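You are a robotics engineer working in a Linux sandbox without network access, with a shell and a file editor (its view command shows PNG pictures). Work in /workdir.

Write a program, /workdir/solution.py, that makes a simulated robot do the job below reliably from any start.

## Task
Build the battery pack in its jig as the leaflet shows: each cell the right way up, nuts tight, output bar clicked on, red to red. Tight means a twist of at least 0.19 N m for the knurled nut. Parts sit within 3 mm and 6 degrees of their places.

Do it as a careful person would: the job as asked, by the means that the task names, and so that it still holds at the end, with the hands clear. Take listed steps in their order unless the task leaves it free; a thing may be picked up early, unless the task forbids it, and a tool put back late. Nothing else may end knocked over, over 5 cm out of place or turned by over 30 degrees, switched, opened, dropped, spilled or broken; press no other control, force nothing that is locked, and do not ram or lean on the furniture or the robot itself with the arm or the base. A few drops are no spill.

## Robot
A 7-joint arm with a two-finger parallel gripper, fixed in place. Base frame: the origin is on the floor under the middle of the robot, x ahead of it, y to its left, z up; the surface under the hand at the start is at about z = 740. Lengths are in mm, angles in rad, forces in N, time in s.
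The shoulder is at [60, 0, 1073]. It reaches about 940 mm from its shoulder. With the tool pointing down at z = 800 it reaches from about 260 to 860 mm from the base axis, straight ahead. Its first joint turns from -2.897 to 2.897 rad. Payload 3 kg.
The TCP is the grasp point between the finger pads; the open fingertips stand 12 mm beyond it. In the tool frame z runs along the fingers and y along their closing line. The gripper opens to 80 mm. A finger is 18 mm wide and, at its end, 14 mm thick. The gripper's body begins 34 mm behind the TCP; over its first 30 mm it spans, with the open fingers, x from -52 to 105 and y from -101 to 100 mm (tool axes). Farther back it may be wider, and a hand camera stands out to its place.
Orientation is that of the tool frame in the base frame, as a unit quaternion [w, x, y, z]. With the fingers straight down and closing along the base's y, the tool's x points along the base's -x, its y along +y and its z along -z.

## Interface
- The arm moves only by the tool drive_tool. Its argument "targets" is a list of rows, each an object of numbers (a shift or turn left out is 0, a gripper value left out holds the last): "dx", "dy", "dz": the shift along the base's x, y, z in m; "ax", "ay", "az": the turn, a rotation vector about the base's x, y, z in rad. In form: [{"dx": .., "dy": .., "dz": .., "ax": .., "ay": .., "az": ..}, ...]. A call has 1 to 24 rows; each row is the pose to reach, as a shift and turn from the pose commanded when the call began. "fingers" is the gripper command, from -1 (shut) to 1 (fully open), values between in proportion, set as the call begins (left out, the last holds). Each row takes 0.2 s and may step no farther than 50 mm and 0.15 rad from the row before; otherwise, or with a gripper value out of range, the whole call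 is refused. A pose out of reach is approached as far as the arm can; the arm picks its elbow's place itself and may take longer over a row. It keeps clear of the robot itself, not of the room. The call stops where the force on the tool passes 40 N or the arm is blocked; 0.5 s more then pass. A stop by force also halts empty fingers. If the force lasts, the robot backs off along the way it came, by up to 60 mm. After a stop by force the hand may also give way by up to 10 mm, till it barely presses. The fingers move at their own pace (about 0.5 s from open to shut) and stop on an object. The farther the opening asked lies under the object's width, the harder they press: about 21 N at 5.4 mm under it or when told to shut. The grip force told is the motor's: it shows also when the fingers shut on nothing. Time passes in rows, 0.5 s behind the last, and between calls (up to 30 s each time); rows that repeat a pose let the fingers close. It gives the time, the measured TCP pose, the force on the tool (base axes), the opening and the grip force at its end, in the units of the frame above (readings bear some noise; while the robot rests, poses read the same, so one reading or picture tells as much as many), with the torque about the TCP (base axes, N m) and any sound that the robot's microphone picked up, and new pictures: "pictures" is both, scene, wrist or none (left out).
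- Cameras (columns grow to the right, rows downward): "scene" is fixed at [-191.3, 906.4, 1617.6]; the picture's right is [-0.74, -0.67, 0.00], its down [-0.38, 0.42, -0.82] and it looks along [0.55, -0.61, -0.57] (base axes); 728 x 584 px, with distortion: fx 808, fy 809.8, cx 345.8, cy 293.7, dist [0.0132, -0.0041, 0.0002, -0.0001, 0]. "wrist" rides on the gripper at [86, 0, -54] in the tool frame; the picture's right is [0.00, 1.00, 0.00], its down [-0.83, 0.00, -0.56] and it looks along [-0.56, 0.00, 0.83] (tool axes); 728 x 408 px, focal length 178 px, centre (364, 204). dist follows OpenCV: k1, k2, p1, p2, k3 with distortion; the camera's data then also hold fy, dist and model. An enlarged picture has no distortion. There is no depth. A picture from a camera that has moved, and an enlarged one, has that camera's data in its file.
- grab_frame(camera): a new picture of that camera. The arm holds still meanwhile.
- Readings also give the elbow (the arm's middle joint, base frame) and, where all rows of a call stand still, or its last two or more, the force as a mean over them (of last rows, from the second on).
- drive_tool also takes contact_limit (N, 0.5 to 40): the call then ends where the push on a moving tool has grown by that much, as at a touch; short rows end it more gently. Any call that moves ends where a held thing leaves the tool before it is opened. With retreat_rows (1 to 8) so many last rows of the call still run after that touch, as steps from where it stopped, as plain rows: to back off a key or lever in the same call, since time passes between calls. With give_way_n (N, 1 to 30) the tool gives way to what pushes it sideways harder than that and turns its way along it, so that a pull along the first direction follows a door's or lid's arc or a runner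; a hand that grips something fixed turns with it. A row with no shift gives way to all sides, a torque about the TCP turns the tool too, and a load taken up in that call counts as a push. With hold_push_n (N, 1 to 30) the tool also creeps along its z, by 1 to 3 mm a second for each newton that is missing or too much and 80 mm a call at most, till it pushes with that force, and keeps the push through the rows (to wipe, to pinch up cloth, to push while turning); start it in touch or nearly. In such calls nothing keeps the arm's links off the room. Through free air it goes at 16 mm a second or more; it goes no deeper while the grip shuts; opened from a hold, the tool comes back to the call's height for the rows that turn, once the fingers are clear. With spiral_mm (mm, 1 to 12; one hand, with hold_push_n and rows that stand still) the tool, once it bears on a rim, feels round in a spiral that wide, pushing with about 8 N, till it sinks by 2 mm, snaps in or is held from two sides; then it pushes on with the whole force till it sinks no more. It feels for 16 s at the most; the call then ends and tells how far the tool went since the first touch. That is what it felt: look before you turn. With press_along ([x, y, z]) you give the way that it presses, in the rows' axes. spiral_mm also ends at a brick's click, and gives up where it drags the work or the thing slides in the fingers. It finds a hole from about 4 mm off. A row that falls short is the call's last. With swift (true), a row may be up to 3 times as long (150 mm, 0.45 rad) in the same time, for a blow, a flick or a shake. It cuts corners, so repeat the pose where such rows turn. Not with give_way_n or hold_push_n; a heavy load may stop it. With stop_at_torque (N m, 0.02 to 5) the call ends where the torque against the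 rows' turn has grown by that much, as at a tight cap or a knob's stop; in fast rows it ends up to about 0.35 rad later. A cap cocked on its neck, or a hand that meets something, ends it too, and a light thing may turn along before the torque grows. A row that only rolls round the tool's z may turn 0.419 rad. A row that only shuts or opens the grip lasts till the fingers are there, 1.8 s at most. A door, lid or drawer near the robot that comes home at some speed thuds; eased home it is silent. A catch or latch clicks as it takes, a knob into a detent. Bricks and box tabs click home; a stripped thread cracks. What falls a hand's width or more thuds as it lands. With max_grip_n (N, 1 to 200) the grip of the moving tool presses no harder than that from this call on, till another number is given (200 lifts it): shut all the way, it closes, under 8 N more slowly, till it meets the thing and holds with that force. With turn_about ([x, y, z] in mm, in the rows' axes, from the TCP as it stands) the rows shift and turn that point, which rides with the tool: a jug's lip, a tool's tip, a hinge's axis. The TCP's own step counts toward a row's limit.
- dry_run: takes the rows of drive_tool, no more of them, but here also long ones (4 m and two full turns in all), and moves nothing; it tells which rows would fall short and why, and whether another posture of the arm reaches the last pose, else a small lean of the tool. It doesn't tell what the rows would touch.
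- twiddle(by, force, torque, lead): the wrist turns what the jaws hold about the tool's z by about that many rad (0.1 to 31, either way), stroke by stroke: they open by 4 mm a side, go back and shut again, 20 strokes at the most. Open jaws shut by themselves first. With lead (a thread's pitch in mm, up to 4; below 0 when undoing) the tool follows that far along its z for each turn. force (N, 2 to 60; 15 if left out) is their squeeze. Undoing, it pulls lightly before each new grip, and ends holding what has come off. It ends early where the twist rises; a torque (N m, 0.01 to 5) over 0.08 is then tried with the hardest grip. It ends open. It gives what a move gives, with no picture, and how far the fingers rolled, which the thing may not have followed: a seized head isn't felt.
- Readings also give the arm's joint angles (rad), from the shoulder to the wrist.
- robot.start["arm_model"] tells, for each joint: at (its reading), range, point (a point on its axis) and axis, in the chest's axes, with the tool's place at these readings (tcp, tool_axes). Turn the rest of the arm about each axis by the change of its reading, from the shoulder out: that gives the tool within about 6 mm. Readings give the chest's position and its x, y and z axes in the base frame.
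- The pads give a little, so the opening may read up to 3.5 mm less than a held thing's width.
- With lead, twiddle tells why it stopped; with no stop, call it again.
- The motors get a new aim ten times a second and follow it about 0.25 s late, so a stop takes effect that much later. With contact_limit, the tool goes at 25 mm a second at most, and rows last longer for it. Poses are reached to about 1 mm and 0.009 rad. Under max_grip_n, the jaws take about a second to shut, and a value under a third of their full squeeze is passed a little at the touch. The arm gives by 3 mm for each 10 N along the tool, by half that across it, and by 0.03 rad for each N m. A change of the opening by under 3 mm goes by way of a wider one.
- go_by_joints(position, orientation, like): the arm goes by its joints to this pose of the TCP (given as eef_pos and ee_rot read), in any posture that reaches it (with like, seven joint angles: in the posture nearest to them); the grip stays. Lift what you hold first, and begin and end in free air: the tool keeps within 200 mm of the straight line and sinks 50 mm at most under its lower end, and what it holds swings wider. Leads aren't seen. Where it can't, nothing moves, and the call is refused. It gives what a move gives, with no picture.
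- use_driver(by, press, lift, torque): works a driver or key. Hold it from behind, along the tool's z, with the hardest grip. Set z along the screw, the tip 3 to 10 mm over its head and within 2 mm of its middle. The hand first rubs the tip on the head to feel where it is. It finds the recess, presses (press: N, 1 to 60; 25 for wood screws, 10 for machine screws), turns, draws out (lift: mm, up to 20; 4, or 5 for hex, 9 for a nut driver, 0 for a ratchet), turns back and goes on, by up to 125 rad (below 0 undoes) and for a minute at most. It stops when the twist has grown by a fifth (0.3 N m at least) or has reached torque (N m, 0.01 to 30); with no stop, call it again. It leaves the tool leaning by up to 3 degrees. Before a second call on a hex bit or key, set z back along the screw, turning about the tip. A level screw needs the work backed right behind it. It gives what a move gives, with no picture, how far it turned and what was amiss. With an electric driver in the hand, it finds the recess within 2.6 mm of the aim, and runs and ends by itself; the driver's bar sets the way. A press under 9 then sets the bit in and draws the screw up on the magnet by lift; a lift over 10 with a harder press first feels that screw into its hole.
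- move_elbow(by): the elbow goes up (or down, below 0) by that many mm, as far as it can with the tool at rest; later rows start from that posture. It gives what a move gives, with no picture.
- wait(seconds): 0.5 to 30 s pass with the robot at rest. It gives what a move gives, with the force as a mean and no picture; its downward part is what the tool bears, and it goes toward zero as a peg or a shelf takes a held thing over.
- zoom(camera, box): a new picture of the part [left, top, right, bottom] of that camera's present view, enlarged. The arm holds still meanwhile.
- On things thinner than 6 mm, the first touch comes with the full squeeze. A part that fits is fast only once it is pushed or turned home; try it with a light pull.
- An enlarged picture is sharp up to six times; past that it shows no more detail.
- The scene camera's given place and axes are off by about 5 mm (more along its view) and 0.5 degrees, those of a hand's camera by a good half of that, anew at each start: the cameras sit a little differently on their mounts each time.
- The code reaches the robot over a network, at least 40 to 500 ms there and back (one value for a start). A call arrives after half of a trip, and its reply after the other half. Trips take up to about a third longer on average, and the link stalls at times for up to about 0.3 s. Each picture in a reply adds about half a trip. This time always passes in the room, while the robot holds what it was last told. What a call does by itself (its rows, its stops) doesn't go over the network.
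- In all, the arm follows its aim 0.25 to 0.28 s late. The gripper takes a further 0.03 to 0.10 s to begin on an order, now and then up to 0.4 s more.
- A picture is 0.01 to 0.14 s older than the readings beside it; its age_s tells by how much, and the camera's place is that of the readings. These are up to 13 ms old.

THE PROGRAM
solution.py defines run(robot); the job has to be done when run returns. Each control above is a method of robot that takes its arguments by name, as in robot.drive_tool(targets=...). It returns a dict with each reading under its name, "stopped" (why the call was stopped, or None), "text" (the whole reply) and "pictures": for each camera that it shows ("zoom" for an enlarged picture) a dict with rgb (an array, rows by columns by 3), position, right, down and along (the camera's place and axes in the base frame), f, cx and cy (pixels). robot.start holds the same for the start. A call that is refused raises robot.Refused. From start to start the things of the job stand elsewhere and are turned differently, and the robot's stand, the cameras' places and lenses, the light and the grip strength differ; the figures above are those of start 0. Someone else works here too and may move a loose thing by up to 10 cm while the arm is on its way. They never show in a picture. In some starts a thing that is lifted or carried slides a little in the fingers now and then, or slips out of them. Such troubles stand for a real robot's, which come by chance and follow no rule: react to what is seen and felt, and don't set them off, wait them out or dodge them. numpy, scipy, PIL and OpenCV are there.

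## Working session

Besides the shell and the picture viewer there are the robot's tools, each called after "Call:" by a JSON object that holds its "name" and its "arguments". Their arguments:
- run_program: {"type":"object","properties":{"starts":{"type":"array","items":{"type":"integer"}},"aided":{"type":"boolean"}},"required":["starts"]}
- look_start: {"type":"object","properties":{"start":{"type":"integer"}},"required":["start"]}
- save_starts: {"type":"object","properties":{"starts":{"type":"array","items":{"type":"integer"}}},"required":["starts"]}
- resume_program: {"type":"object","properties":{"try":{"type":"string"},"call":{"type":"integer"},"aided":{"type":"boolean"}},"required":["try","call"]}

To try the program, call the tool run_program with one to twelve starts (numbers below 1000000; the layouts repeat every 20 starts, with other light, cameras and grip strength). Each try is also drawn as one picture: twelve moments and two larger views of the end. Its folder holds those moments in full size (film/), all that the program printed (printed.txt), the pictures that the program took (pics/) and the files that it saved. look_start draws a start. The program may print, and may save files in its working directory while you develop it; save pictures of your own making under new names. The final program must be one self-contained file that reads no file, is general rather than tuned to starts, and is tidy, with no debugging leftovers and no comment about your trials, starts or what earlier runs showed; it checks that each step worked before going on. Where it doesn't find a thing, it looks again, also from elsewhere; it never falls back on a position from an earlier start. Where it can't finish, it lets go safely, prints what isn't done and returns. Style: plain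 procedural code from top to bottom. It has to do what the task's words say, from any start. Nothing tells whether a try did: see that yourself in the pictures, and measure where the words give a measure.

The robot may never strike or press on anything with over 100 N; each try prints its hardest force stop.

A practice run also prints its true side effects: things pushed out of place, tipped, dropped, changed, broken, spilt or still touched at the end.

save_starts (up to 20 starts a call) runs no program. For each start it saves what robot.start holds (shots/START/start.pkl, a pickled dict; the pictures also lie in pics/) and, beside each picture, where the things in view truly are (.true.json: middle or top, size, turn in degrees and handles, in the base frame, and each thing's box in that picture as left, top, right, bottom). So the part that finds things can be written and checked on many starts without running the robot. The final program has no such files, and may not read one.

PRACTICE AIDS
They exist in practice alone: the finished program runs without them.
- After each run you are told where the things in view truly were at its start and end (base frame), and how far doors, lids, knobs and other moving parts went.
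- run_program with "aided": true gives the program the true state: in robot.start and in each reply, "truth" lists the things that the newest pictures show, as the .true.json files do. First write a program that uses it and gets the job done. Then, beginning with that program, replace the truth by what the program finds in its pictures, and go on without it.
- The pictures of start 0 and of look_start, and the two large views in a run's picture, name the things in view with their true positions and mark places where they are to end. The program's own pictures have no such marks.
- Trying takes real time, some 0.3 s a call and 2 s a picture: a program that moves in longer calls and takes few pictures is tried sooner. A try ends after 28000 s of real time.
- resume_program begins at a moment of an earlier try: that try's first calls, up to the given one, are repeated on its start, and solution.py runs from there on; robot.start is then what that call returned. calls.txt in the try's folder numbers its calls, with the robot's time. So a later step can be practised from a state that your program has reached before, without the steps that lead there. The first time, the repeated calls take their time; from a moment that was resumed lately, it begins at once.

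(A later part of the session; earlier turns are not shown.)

Call:
{"name": "run_program", "arguments": {"starts": [2,4,6,9,12,15], "aided": true}}

```text
start 2: the program ran to its end; ended at 1959 s after 938 calls; force stops 0; side effects: none; picture: runs/022_start2/film.png
truly, at the start (base frame, mm): lithium cell middle [617.0, 459.0, 775.0], turned -32.0 degrees; lithium cell middle [648.0, 302.0, 780.0], turned -90.0 degrees; lithium cell middle [592.0, 349.0, 780.0], turned -90.0 degrees; lithium cell middle [648.0, 396.0, 780.0], turned -90.0 degrees; lithium cell middle [528.0, 139.0, 775.0], turned -46.0 degrees; lithium cell middle [648.0, 349.0, 780.0], turned -90.0 degrees; lithium cell middle [592.0, 302.0, 780.0], turned -90.0 degrees; lithium cell middle [648.0, 255.0, 780.0], turned -90.0 degrees; upper holder middle [837.0, 371.0, 749.0], turned -4.0 degrees; red bus bar middle [552.0, -317.0, 757.0], turned -104.0 degrees; blue bus bar middle [576.0, -94.0, 759.0], turned 3.0 degrees; black bus bar middle [532.0, -201.0, 759.0], turned 73.0 degrees; pack lid middle [718.0, -203.0, 756.0], turned -99.0 degrees; knurled nut middle [641.0, -242.0, 753.0], turned -99.0 degrees; knurled nut middle [819.0, -256.0, 747.0], turned 17.0 degrees; output bar middle [658.0, -140.0, 760.0], turned -99.0 degrees
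truly, at the end (base frame, mm): lithium cell middle [641.0, 30.0, 785.0], turned -109.0 degrees; lithium cell middle [598.0, 30.0, 785.0], turned -69.0 degrees; upper holder middle [953.0, 351.0, 749.0], turned -11.0 degrees; pack lid middle [619.0, 70.0, 829.0], turned -90.0 degrees; knurled nut middle [620.0, -12.0, 845.0], turned -76.0 degrees; knurled nut middle [620.0, 152.0, 845.0], turned 47.0 degrees; output bar middle [620.0, 70.0, 847.0], turned -90.0 degrees; cell holder middle [620.0, 70.0, 796.0], turned -90.0 degrees; cell stand middle [619.0, 325.0, 749.0], turned -89.0 degrees; leaflet middle [955.0, 48.0, 873.0], turned -90.0 degrees; pack board middle [649.0, -197.0, 747.0], turned -99.0 degrees
Trying again: the plus cell is not in the fingers.
Trying again: the upper holder is no longer where it was.
Trying again: the hand cannot get at the upper holder.
Trying again: the hand cannot get at the upper holder.
Trying again: the hand cannot get at the upper holder.
Trying again: the hand cannot get at the upper holder.
Trying again: the upper holder is not where it was seen.
Trying again: the hand cannot get at the upper holder.
Trying again: the hand cannot get at the upper holder.
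Trying again: the upper holder is not where it was seen.
Trying again: the upper holder is not in the fingers.
Trying again: the hand cannot get at the upper holder.
Trying again: no upper holder is to be seen.
GAVE UP the upper holder could not be put in
Trying again: the arm did not get there: dropped.
Trying again: the blue bus bar is not in the fingers.
Trying again: the lid is not in the fingers.
Trying again: no lid is to be seen.
Trying again: no lid is to be seen.
Trying again: no lid is to be seen.
Trying again: no lid is to be seen.
Trying again: no lid is to be seen.
Trying again: no lid is to be seen.
Trying again: no lid is to be seen.
Trying again: no lid is to be seen.
Trying again: no lid is to be seen.
Trying again: no lid is to be seen.
Trying again: no lid is to be seen.
GAVE UP the lid could not be put in
Trying again: the nut is not in the fingers.
Trying again: the output bar is not in the fingers.
The battery pack is built.
calls 938 pictures 290 clock 1958 real 2906 cpu 378 {'drive_tool': 1947, 'go_by_joints': 57, 'zoom': 383}

start 4: the program ran to its end; ended at 3596 s after 1572 calls; force stops 0; side effects: none; picture: runs/022_start4/film.png
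truly, at the start (base frame, mm): lithium cell middle [430.0, 462.0, 775.0], turned -56.0 degrees; lithium cell middle [661.0, 352.0, 780.0], turned -92.0 degrees; lithium cell middle [607.0, 400.0, 780.0], turned -92.0 degrees; lithium cell middle [664.0, 446.0, 780.0], turned -92.0 degrees; lithium cell middle [547.0, 166.0, 775.0], turned -50.0 degrees; lithium cell middle [663.0, 399.0, 780.0], turned -92.0 degrees; lithium cell middle [605.0, 353.0, 780.0], turned -92.0 degrees; lithium cell middle [659.0, 305.0, 780.0], turned -92.0 degrees; upper holder middle [758.0, 251.0, 749.0], turned -89.0 degrees; red bus bar middle [468.0, -162.0, 753.0], turned 23.0 degrees; blue bus bar middle [441.0, -14.0, 753.0], turned 103.0 degrees; black bus bar middle [634.0, -194.0, 759.0], turned -100.0 degrees; pack lid middle [764.0, -176.0, 756.0], turned -90.0 degrees; knurled nut middle [694.0, -226.0, 753.0], turned -90.0 degrees; knurled nut middle [672.0, -270.0, 753.0], turned -69.0 degrees; output bar middle [694.0, -123.0, 760.0], turned -90.0 degrees
truly, at the end (base frame, mm): lithium cell middle [486.0, 524.0, 775.0], turned -62.0 degrees; upper holder middle [620.0, 120.0, 815.0], turned 90.0 degrees; red bus bar middle [621.0, 160.0, 833.0], turned 90.0 degrees; blue bus bar middle [620.0, 120.0, 834.0], turned 90.0 degrees; black bus bar middle [620.0, 78.0, 833.0], turned -90.0 degrees; pack lid middle [754.0, -89.0, 751.0], turned -90.0 degrees; knurled nut middle [704.0, -227.0, 753.0], turned -90.0 degrees; knurled nut middle [620.0, 38.0, 845.0], turned -45.0 degrees; output bar middle [620.0, 119.0, 848.0], turned -90.0 degrees; cell holder middle [620.0, 120.0, 796.0], turned -90.0 degrees; leaflet middle [908.0, 188.0, 873.0], turned -90.0 degrees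; pack board middle [704.0, -182.0, 747.0], turned -90.0 degrees; cell stand middle [634.0, 376.0, 749.0], turned -92.0 degrees
inus cell is no longer where it was.
Trying again: the upper holder is not in the fingers.
Trying again: the black bus bar is not in the fingers.
Trying again: the red bus bar is not in the fingers.
Trying again: the lid is not in the fingers.
Trying again: something is in the way at the lid.
Trying again: something is in the way at the lid.
Trying again: something is in the way at the lid.
Trying again: something is in the way at the lid.
Trying again: something is in the way at the lid.
Trying again: something is in the way at the lid.
Trying again: something is in the way at the lid.
Trying again: something is in the way at the lid.
Trying again: something is in the way at the lid.
Trying again: something is in the way at the lid.
Trying again: something is in the way at the lid.
GAVE UP the lid could not be put in
Trying again: the nut is not in the fingers.
Trying again: the hand cannot get at the nut.
Trying again: the hand cannot get at the nut.
Trying again: the hand cannot get at the nut.
Trying again: the hand cannot get at the nut.
Trying again: the hand cannot get at the nut.
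Trying again: the hand cannot get at the nut.
Trying again: the hand cannot get at the nut.
Trying again: the hand cannot get at the nut.
Trying again: the hand cannot get at the nut.
Trying again: the hand cannot get at the nut.
Trying again: the hand cannot get at the nut.
GAVE UP the nut could not be put in
Trying again: the hand cannot get at the nut.
Trying again: the hand cannot get at the nut.
Trying again: the hand cannot get at the nut.
Trying again: the hand cannot get at the nut.
Trying again: the hand cannot get at the nut.
Trying again: the hand cannot get at the nut.
Trying again: the hand cannot get at the nut.
Trying again: the hand cannot get at the nut.
Trying again: the hand cannot get at the nut.
Trying again: the hand cannot get at the nut.
Trying again: the hand cannot get at the nut.
Trying again: the hand cannot get at the nut.
GAVE UP the nut could not be put in
Trying again: something is in the way at the lid.
Trying again: something is in the way at the lid.
Trying again: something is in the way at the lid.
Trying again: something is in the way at the lid.
Trying again: something is in the way at the lid.
Trying again: something is in the way at the output bar.
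Trying again: the output bar is not in the fingers.
The battery pack is built.
calls 1572 pictures 549 clock 3596 real 5233 cpu 1381 {'drive_tool': 2897, 'go_by_joints': 106, 'zoom': 668}

start 6: the program ran to its end; ended at 3850 s after 1686 calls; force stops 1, the hardest at 40 N; side effects: none; picture: runs/022_start6/film.png
truly, at the start (base frame, mm): lithium cell middle [642.0, 494.0, 775.0], turned 159.0 degrees; lithium cell middle [601.0, 262.0, 775.0], turned -101.0 degrees; lithium cell middle [422.0, 373.0, 780.0], turned -108.0 degrees; lithium cell middle [490.0, 401.0, 780.0], turned -108.0 degrees; lithium cell middle [356.0, 271.0, 775.0], turned -53.0 degrees; lithium cell middle [475.0, 356.0, 780.0], turned -108.0 degrees; lithium cell middle [408.0, 328.0, 780.0], turned -108.0 degrees; lithium cell middle [447.0, 266.0, 780.0], turned -108.0 degrees; upper holder middle [683.0, 200.0, 749.0], turned 89.0 degrees; red bus bar middle [402.0, -241.0, 753.0], turned -69.0 degrees; blue bus bar middle [394.0, -51.0, 753.0], turned 103.0 degrees; black bus bar middle [560.0, -142.0, 759.0], turned -91.0 degrees; pack lid middle [697.0, -145.0, 756.0], turned -91.0 degrees; knurled nut middle [628.0, -222.0, 753.0], turned 168.0 degrees; knurled nut middle [698.0, -346.0, 747.0], turned 59.0 degrees; output bar middle [628.0, -90.0, 760.0], turned -91.0 degrees
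truly, at the end (base frame, mm): lithium cell middle [422.0, 373.0, 780.0], turned -108.0 degrees; lithium cell middle [490.0, 401.0, 780.0], turned -108.0 degrees; lithium cell middle [549.0, 159.0, 785.0], turned -81.0 degrees; lithium cell middle [549.0, 133.0, 785.0], turned -97.0 degrees; upper holder middle [569.0, 120.0, 815.0], turned 90.0 degrees; pack lid middle [570.0, 119.0, 829.0], turned -90.0 degrees; knurled nut middle [570.0, 38.0, 845.0], turned 153.0 degrees; knurled nut middle [569.0, 202.0, 845.0], turned 103.0 degrees; output bar middle [570.0, 120.0, 847.0], turned -90.0 degrees; cell holder middle [570.0, 120.0, 796.0], turned -90.0 degrees; cell stand middle [441.0, 342.0, 749.0], turned -108.0 degrees; leaflet middle [899.0, 140.0, 873.0], turned -94.0 degrees; pack board middle [627.0, -148.0, 747.0], turned -91.0 degrees
.
Trying again: the hand cannot get at the minus cell.
Trying again: the hand cannot get at the minus cell.
Trying again: the hand cannot get at the minus cell.
Trying again: the hand cannot get at the minus cell.
Trying again: the hand cannot get at the minus cell.
Trying again: the hand cannot get at the minus cell.
Trying again: the hand cannot get at the minus cell.
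GAVE UP the minus cell could not be put in
Trying again: the hand cannot get at the minus cell.
Trying again: the hand cannot get at the minus cell.
Trying again: the hand cannot get at the minus cell.
Trying again: the hand cannot get at the minus cell.
Trying again: the hand cannot get at the minus cell.
Trying again: the hand cannot get at the minus cell.
Trying again: the hand cannot get at the minus cell.
Trying again: the hand cannot get at the minus cell.
Trying again: the hand cannot get at the minus cell.
Trying again: the hand cannot get at the minus cell.
Trying again: the hand cannot get at the minus cell.
Trying again: the hand cannot get at the minus cell.
GAVE UP the minus cell could not be put in
Trying again: the black bus bar is no longer where it was.
Trying again: the blue bus bar is not in the fingers.
Trying again: the red bus bar is not in the fingers.
Trying again: the lid is not in the fingers.
Trying again: no lid is to be seen.
Trying again: no lid is to be seen.
Trying again: no lid is to be seen.
Trying again: the lid is not where it was seen.
Trying again: no lid is to be seen.
Trying again: no lid is to be seen.
Trying again: no lid is to be seen.
Trying again: no lid is to be seen.
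Trying again: no lid is to be seen.
Trying again: no lid is to be seen.
Trying again: no lid is to be seen.
GAVE UP the lid could not be put in
Trying again: something is in the way at the nut.
Trying again: something is in the way at the nut.
Trying again: the nut is not in the fingers.
Trying again: the nut does not go onto its seat.
Trying again: the nut does not go onto its seat.
Trying again: the nut is not in the fingers.
Trying again: the nut is not in the fingers.
Trying again: the nut does not go onto its seat.
Trying again: the nut does not go onto its seat.
Trying again: the nut does not go onto its seat.
Trying again: the nut does not go onto its seat.
Trying again: the nut does not go onto its seat.
GAVE UP the nut could not be put in
The battery pack is built.
calls 1686 pictures 586 clock 3850 real 5776 cpu 1407 {'drive_tool': 3304, 'go_by_joints': 110, 'zoom': 678}

start 9: the program ran to its end; ended at 2017 s after 976 calls; force stops 0; side effects: none; picture: runs/022_start9/film.png
truly, at the start (base frame, mm): lithium cell middle [454.0, 410.0, 775.0], turned -118.0 degrees; lithium cell middle [659.0, 325.0, 780.0], turned -63.0 degrees; lithium cell middle [587.0, 341.0, 780.0], turned -63.0 degrees; lithium cell middle [616.0, 409.0, 780.0], turned -63.0 degrees; lithium cell middle [448.0, 121.0, 775.0], turned -59.0 degrees; lithium cell middle [637.0, 367.0, 780.0], turned -63.0 degrees; lithium cell middle [609.0, 299.0, 780.0], turned -63.0 degrees; lithium cell middle [680.0, 283.0, 780.0], turned -63.0 degrees; upper holder middle [685.0, 87.0, 749.0], turned 76.0 degrees; red bus bar middle [380.0, -293.0, 753.0], turned -57.0 degrees; blue bus bar middle [495.0, -106.0, 759.0], turned -93.0 degrees; black bus bar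 middle [459.0, -183.0, 759.0], turned -8.0 degrees; pack lid middle [628.0, -193.0, 756.0], turned -93.0 degrees; knurled nut middle [555.0, -239.0, 753.0], turned -93.0 degrees; knurled nut middle [511.0, -371.0, 747.0], turned -20.0 degrees; output bar middle [561.0, -136.0, 760.0], turned -93.0 degrees
truly, at the end (base frame, mm): upper holder middle [570.0, 70.0, 815.0], turned 90.0 degrees; pack lid middle [571.0, 70.0, 829.0], turned -90.0 degrees; knurled nut middle [570.0, -12.0, 845.0], turned -66.0 degrees; knurled nut middle [571.0, 152.0, 845.0], turned 38.0 degrees; output bar middle [570.0, 70.0, 846.0], turned -90.0 degrees; cell holder middle [570.0, 70.0, 796.0], turned -90.0 degrees; pack board middle [558.0, -194.0, 747.0], turned -93.0 degrees; leaflet middle [868.0, 64.0, 873.0], turned -91.0 degrees
Trying again: the plus cell is not in the fingers.
Trying again: the plus cell is not in the fingers.
Trying again: the minus cell is not in the fingers.
Trying again: the upper holder is not in the fingers.
Trying again: the blue bus bar is not in the fingers.
Trying again: the blue bus bar is not where it was seen.
Trying again: the lid is not in the fingers.
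Trying again: the nut is no longer where it was.
Trying again: the nut is not in the fingers.
Trying again: the hand cannot get at the nut.
Trying again: the hand cannot get at the nut.
Trying again: the hand cannot get at the nut.
Trying again: the hand cannot get at the nut.
Trying again: the hand cannot get at the nut.
Trying again: the hand cannot get at the nut.
Trying again: the hand cannot get at the nut.
Trying again: the hand cannot get at the nut.
Trying again: the hand cannot get at the nut.
Trying again: the hand cannot get at the nut.
GAVE UP the nut could not be put in
Trying again: the output bar is not in the fingers.
Trying again: no output bar is to be seen.
Trying again: no output bar is to be seen.
Trying again: the output bar is not where it was seen.
Trying again: the output bar is not where it was seen.
Trying again: the output bar is not where it was seen.
Trying again: no output bar is to be seen.
Trying again: no output bar is to be seen.
Trying again: the output bar is not where it was seen.
Trying again: no output bar is to be seen.
Trying again: the output bar is not where it was seen.
Trying again: no output bar is to be seen.
GAVE UP the output bar could not be put in
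The battery pack is built.
calls 976 pictures 321 clock 2016 real 2915 cpu 453 {'drive_tool': 1840, 'go_by_joints': 58, 'zoom': 400}

start 12: the program ran to its end; ended at 4424 s after 1556 calls; force stops 0; side effects: pack cell on the floor; picture: runs/022_start12/film.png
truly, at the start (base frame, mm): lithium cell middle [454.0, 456.0, 775.0], turned 100.0 degrees; lithium cell middle [648.0, 401.0, 780.0], turned -90.0 degrees; lithium cell middle [592.0, 448.0, 780.0], turned -90.0 degrees; lithium cell middle [648.0, 495.0, 780.0], turned -90.0 degrees; lithium cell middle [509.0, 301.0, 775.0], turned -105.0 degrees; lithium cell middle [772.0, 453.0, 775.0], turned -164.0 degrees; lithium cell middle [592.0, 401.0, 780.0], turned -90.0 degrees; lithium cell middle [648.0, 354.0, 780.0], turned -90.0 degrees; upper holder middle [761.0, 241.0, 749.0], turned 98.0 degrees; red bus bar middle [612.0, -192.0, 759.0], turned 163.0 degrees; blue bus bar middle [462.0, 43.0, 753.0], turned 178.0 degrees; black bus bar middle [564.0, -79.0, 757.0], turned -103.0 degrees; pack lid middle [761.0, -92.0, 756.0], turned -94.0 degrees; knurled nut middle [687.0, -137.0, 753.0], turned -94.0 degrees; knurled nut middle [634.0, -299.0, 747.0], turned -120.0 degrees; output bar middle [695.0, -35.0, 760.0], turned -94.0 degrees
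truly, at the end (base frame, mm): lithium cell middle [592.0, 448.0, 780.0], turned -90.0 degrees; lithium cell middle [648.0, 495.0, 780.0], turned -90.0 degrees; lithium cell middle [592.0, 401.0, 780.0], turned -90.0 degrees; lithium cell middle [648.0, 354.0, 780.0], turned -90.0 degrees; upper holder middle [620.0, 170.0, 815.0], turned 90.0 degrees; pack lid middle [620.0, 169.0, 830.0], turned -90.0 degrees; knurled nut middle [620.0, 88.0, 845.0], turned -82.0 degrees; knurled nut middle [619.0, 252.0, 845.0], turned -78.0 degrees; output bar middle [620.0, 170.0, 847.0], turned -90.0 degrees; cell holder middle [620.0, 170.0, 796.0], turned -90.0 degrees; cell stand middle [620.0, 425.0, 749.0], turned -90.0 degrees; leaflet middle [946.0, 257.0, 873.0], turned -89.0 degrees; pack board middle [691.0, -93.0, 747.0], turned -94.0 degrees
g again: the hand cannot get at the minus cell.
Trying again: the hand cannot get at the minus cell.
Trying again: the hand cannot get at the minus cell.
Trying again: the hand cannot get at the minus cell.
Trying again: the hand cannot get at the minus cell.
Trying again: the hand cannot get at the minus cell.
Trying again: the hand cannot get at the minus cell.
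GAVE UP the minus cell could not be put in
Trying again: the hand cannot get at the minus cell.
Trying again: the hand cannot get at the minus cell.
Trying again: the hand cannot get at the minus cell.
Trying again: the hand cannot get at the minus cell.
Trying again: the hand cannot get at the minus cell.
Trying again: the hand cannot get at the minus cell.
Trying again: the hand cannot get at the minus cell.
Trying again: the hand cannot get at the minus cell.
Trying again: the hand cannot get at the minus cell.
Trying again: the hand cannot get at the minus cell.
Trying again: the hand cannot get at the minus cell.
Trying again: the hand cannot get at the minus cell.
GAVE UP the minus cell could not be put in
Trying again: the hand cannot get at the minus cell.
Trying again: the hand cannot get at the minus cell.
Trying again: the hand cannot get at the minus cell.
Trying again: the hand cannot get at the minus cell.
Trying again: the hand cannot get at the minus cell.
Trying again: the hand cannot get at the minus cell.
Trying again: the hand cannot get at the minus cell.
Trying again: the hand cannot get at the minus cell.
Trying again: the hand cannot get at the minus cell.
Trying again: the hand cannot get at the minus cell.
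Trying again: the hand cannot get at the minus cell.
Trying again: the hand cannot get at the minus cell.
GAVE UP the minus cell could not be put in
Trying again: the upper holder is not in the fingers.
Trying again: the blue bus bar is no longer where it was.
Trying again: the blue bus bar is not in the fingers.
Trying again: the red bus bar is not in the fingers.
Trying again: the lid is not in the fingers.
Trying again: the nut is not in the fingers.
Trying again: the nut is not where it was seen.
Trying again: the nut is not where it was seen.
Trying again: the nut is not where it was seen.
Trying again: the nut is not where it was seen.
Trying again: the nut is not where it was seen.
Trying again: the nut is not where it was seen.
The battery pack is built.
calls 1556 pictures 600 clock 4424 real 6104 cpu 1922 {'drive_tool': 3067, 'go_by_joints': 132, 'zoom': 736}

start 15: the program ran to its end; ended at 1891 s after 991 calls; force stops 0; side effects: none; picture: runs/022_start15/film.png
truly, at the start (base frame, mm): lithium cell middle [445.0, 471.0, 775.0], turned -149.0 degrees; lithium cell middle [595.0, 389.0, 780.0], turned -87.0 degrees; lithium cell middle [536.0, 433.0, 780.0], turned -87.0 degrees; lithium cell middle [590.0, 483.0, 780.0], turned -87.0 degrees; lithium cell middle [541.0, 339.0, 780.0], turned -87.0 degrees; lithium cell middle [592.0, 436.0, 780.0], turned -87.0 degrees; lithium cell middle [539.0, 386.0, 780.0], turned -87.0 degrees; lithium cell middle [597.0, 342.0, 780.0], turned -87.0 degrees; upper holder middle [736.0, 474.0, 749.0], turned -114.0 degrees; red bus bar middle [411.0, -106.0, 753.0], turned 175.0 degrees; blue bus bar middle [534.0, 10.0, 757.0], turned 37.0 degrees; black bus bar middle [440.0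, 45.0, 753.0], turned -105.0 degrees; pack lid middle [745.0, -95.0, 756.0], turned -90.0 degrees; knurled nut middle [620.0, -106.0, 753.0], turned 175.0 degrees; knurled nut middle [698.0, -283.0, 747.0], turned -170.0 degrees; output bar middle [675.0, -42.0, 760.0], turned -90.0 degrees
truly, at the end (base frame, mm): lithium cell middle [600.0, 156.0, 785.0], turned -108.0 degrees; lithium cell middle [599.0, 129.0, 785.0], turned -115.0 degrees; lithium cell middle [599.0, 211.0, 785.0], turned -107.0 degrees; lithium cell middle [599.0, 184.0, 785.0], turned -81.0 degrees; upper holder middle [620.0, 170.0, 815.0], turned -90.0 degrees; pack lid middle [621.0, 170.0, 829.0], turned -90.0 degrees; knurled nut middle [621.0, 88.0, 845.0], turned -163.0 degrees; knurled nut middle [511.0, -86.0, 753.0], turned -45.0 degrees; output bar middle [620.0, 170.0, 847.0], turned -90.0 degrees; cell holder middle [620.0, 170.0, 796.0], turned -90.0 degrees; cell stand middle [566.0, 411.0, 749.0], turned -87.0 degrees; pack board middle [675.0, -101.0, 747.0], turned -90.0 degrees; leaflet middle [950.0, 261.0, 873.0], turned -93.0 degrees
Trying again: the plus cell is not in the fingers.
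Trying again: the arm did not get there: out of reach.
Trying again: the arm did not get there: out of reach.
Trying again: the plus cell is not in the fingers.
Trying again: the minus cell is not in the fingers.
Trying again: the blue bus bar is not in the fingers.
Trying again: the red bus bar is not in the fingers.
Trying again: the lid is not in the fingers.
Trying again: no lid is to be seen.
Trying again: no lid is to be seen.
Trying again: the lid is not where it was seen.
Trying again: no lid is to be seen.
Trying again: no lid is to be seen.
Trying again: no lid is to be seen.
Trying again: no lid is to be seen.
Trying again: no lid is to be seen.
Trying again: no lid is to be seen.
Trying again: no lid is to be seen.
Trying again: no lid is to be seen.
GAVE UP the lid could not be put in
Trying again: the nut is not in the fingers.
Trying again: the nut is no longer where it was.
Trying again: the nut is no longer where it was.
Trying again: the nut is no longer where it was.
Trying again: the nut is no longer where it was.
Trying again: the nut is no longer where it was.
Trying again: the nut is not where it was seen.
Trying again: the nut is no longer where it was.
Trying again: the nut is not where it was seen.
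Trying again: the nut is not where it was seen.
Trying again: the nut is no longer where it was.
GAVE UP the nut could not be put in
Trying again: the output bar is not in the fingers.
The battery pack is built.
calls 991 pictures 316 clock 1891 real 2766 cpu 364 {'drive_tool': 1832, 'go_by_joints': 55, 'zoom': 389}
```

```bash
cd /workdir; wc -l dev/src/*.py; cat dev/make.sh; ls runs | tail -20
```

```text
   95 dev/src/a_head.py
  211 dev/src/b_models.py
  233 dev/src/c_vision.py
  142 dev/src/d_motion.py
  241 dev/src/e_look.py
  126 dev/src/f_plan.py
  241 dev/src/g_act.py
   71 dev/src/h_run.py
 1360 total
#!/bin/bash
cd /workdir
for f in dev/src/*.py; do cat $f; echo; done | cat -s | python3 -c "
import sys,re
s=sys.stdin.read().rstrip()+'\n'
s=re.sub(r'\n\n(def |class |# -----)',r'\n\n\n\1',s)
s=re.sub(r'(# -----[^\n]*)\n\n\n',r'\1\n\n',s)
s=re.sub(r'(\n    [^\n]*)\n\n([A-Z_]+ = |# [A-Z])',r'\1\n\n\n\2',s)
sys.stdout.write(s)" > solution.py
[ "$1" = final ] || cat dev/debug.py $1 >> solution.py
python3 -m py_compile solution.py && wc -l solution.py
019_start1
019_start2
019_start3
019_start4
019_start5
020_start1
020_start10
020_start11
020_start13
020_start17
020_start7
021_start14
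021_start3
021_start8
022_start12
022_start15
022_start2
022_start4
022_start6
022_start9
```

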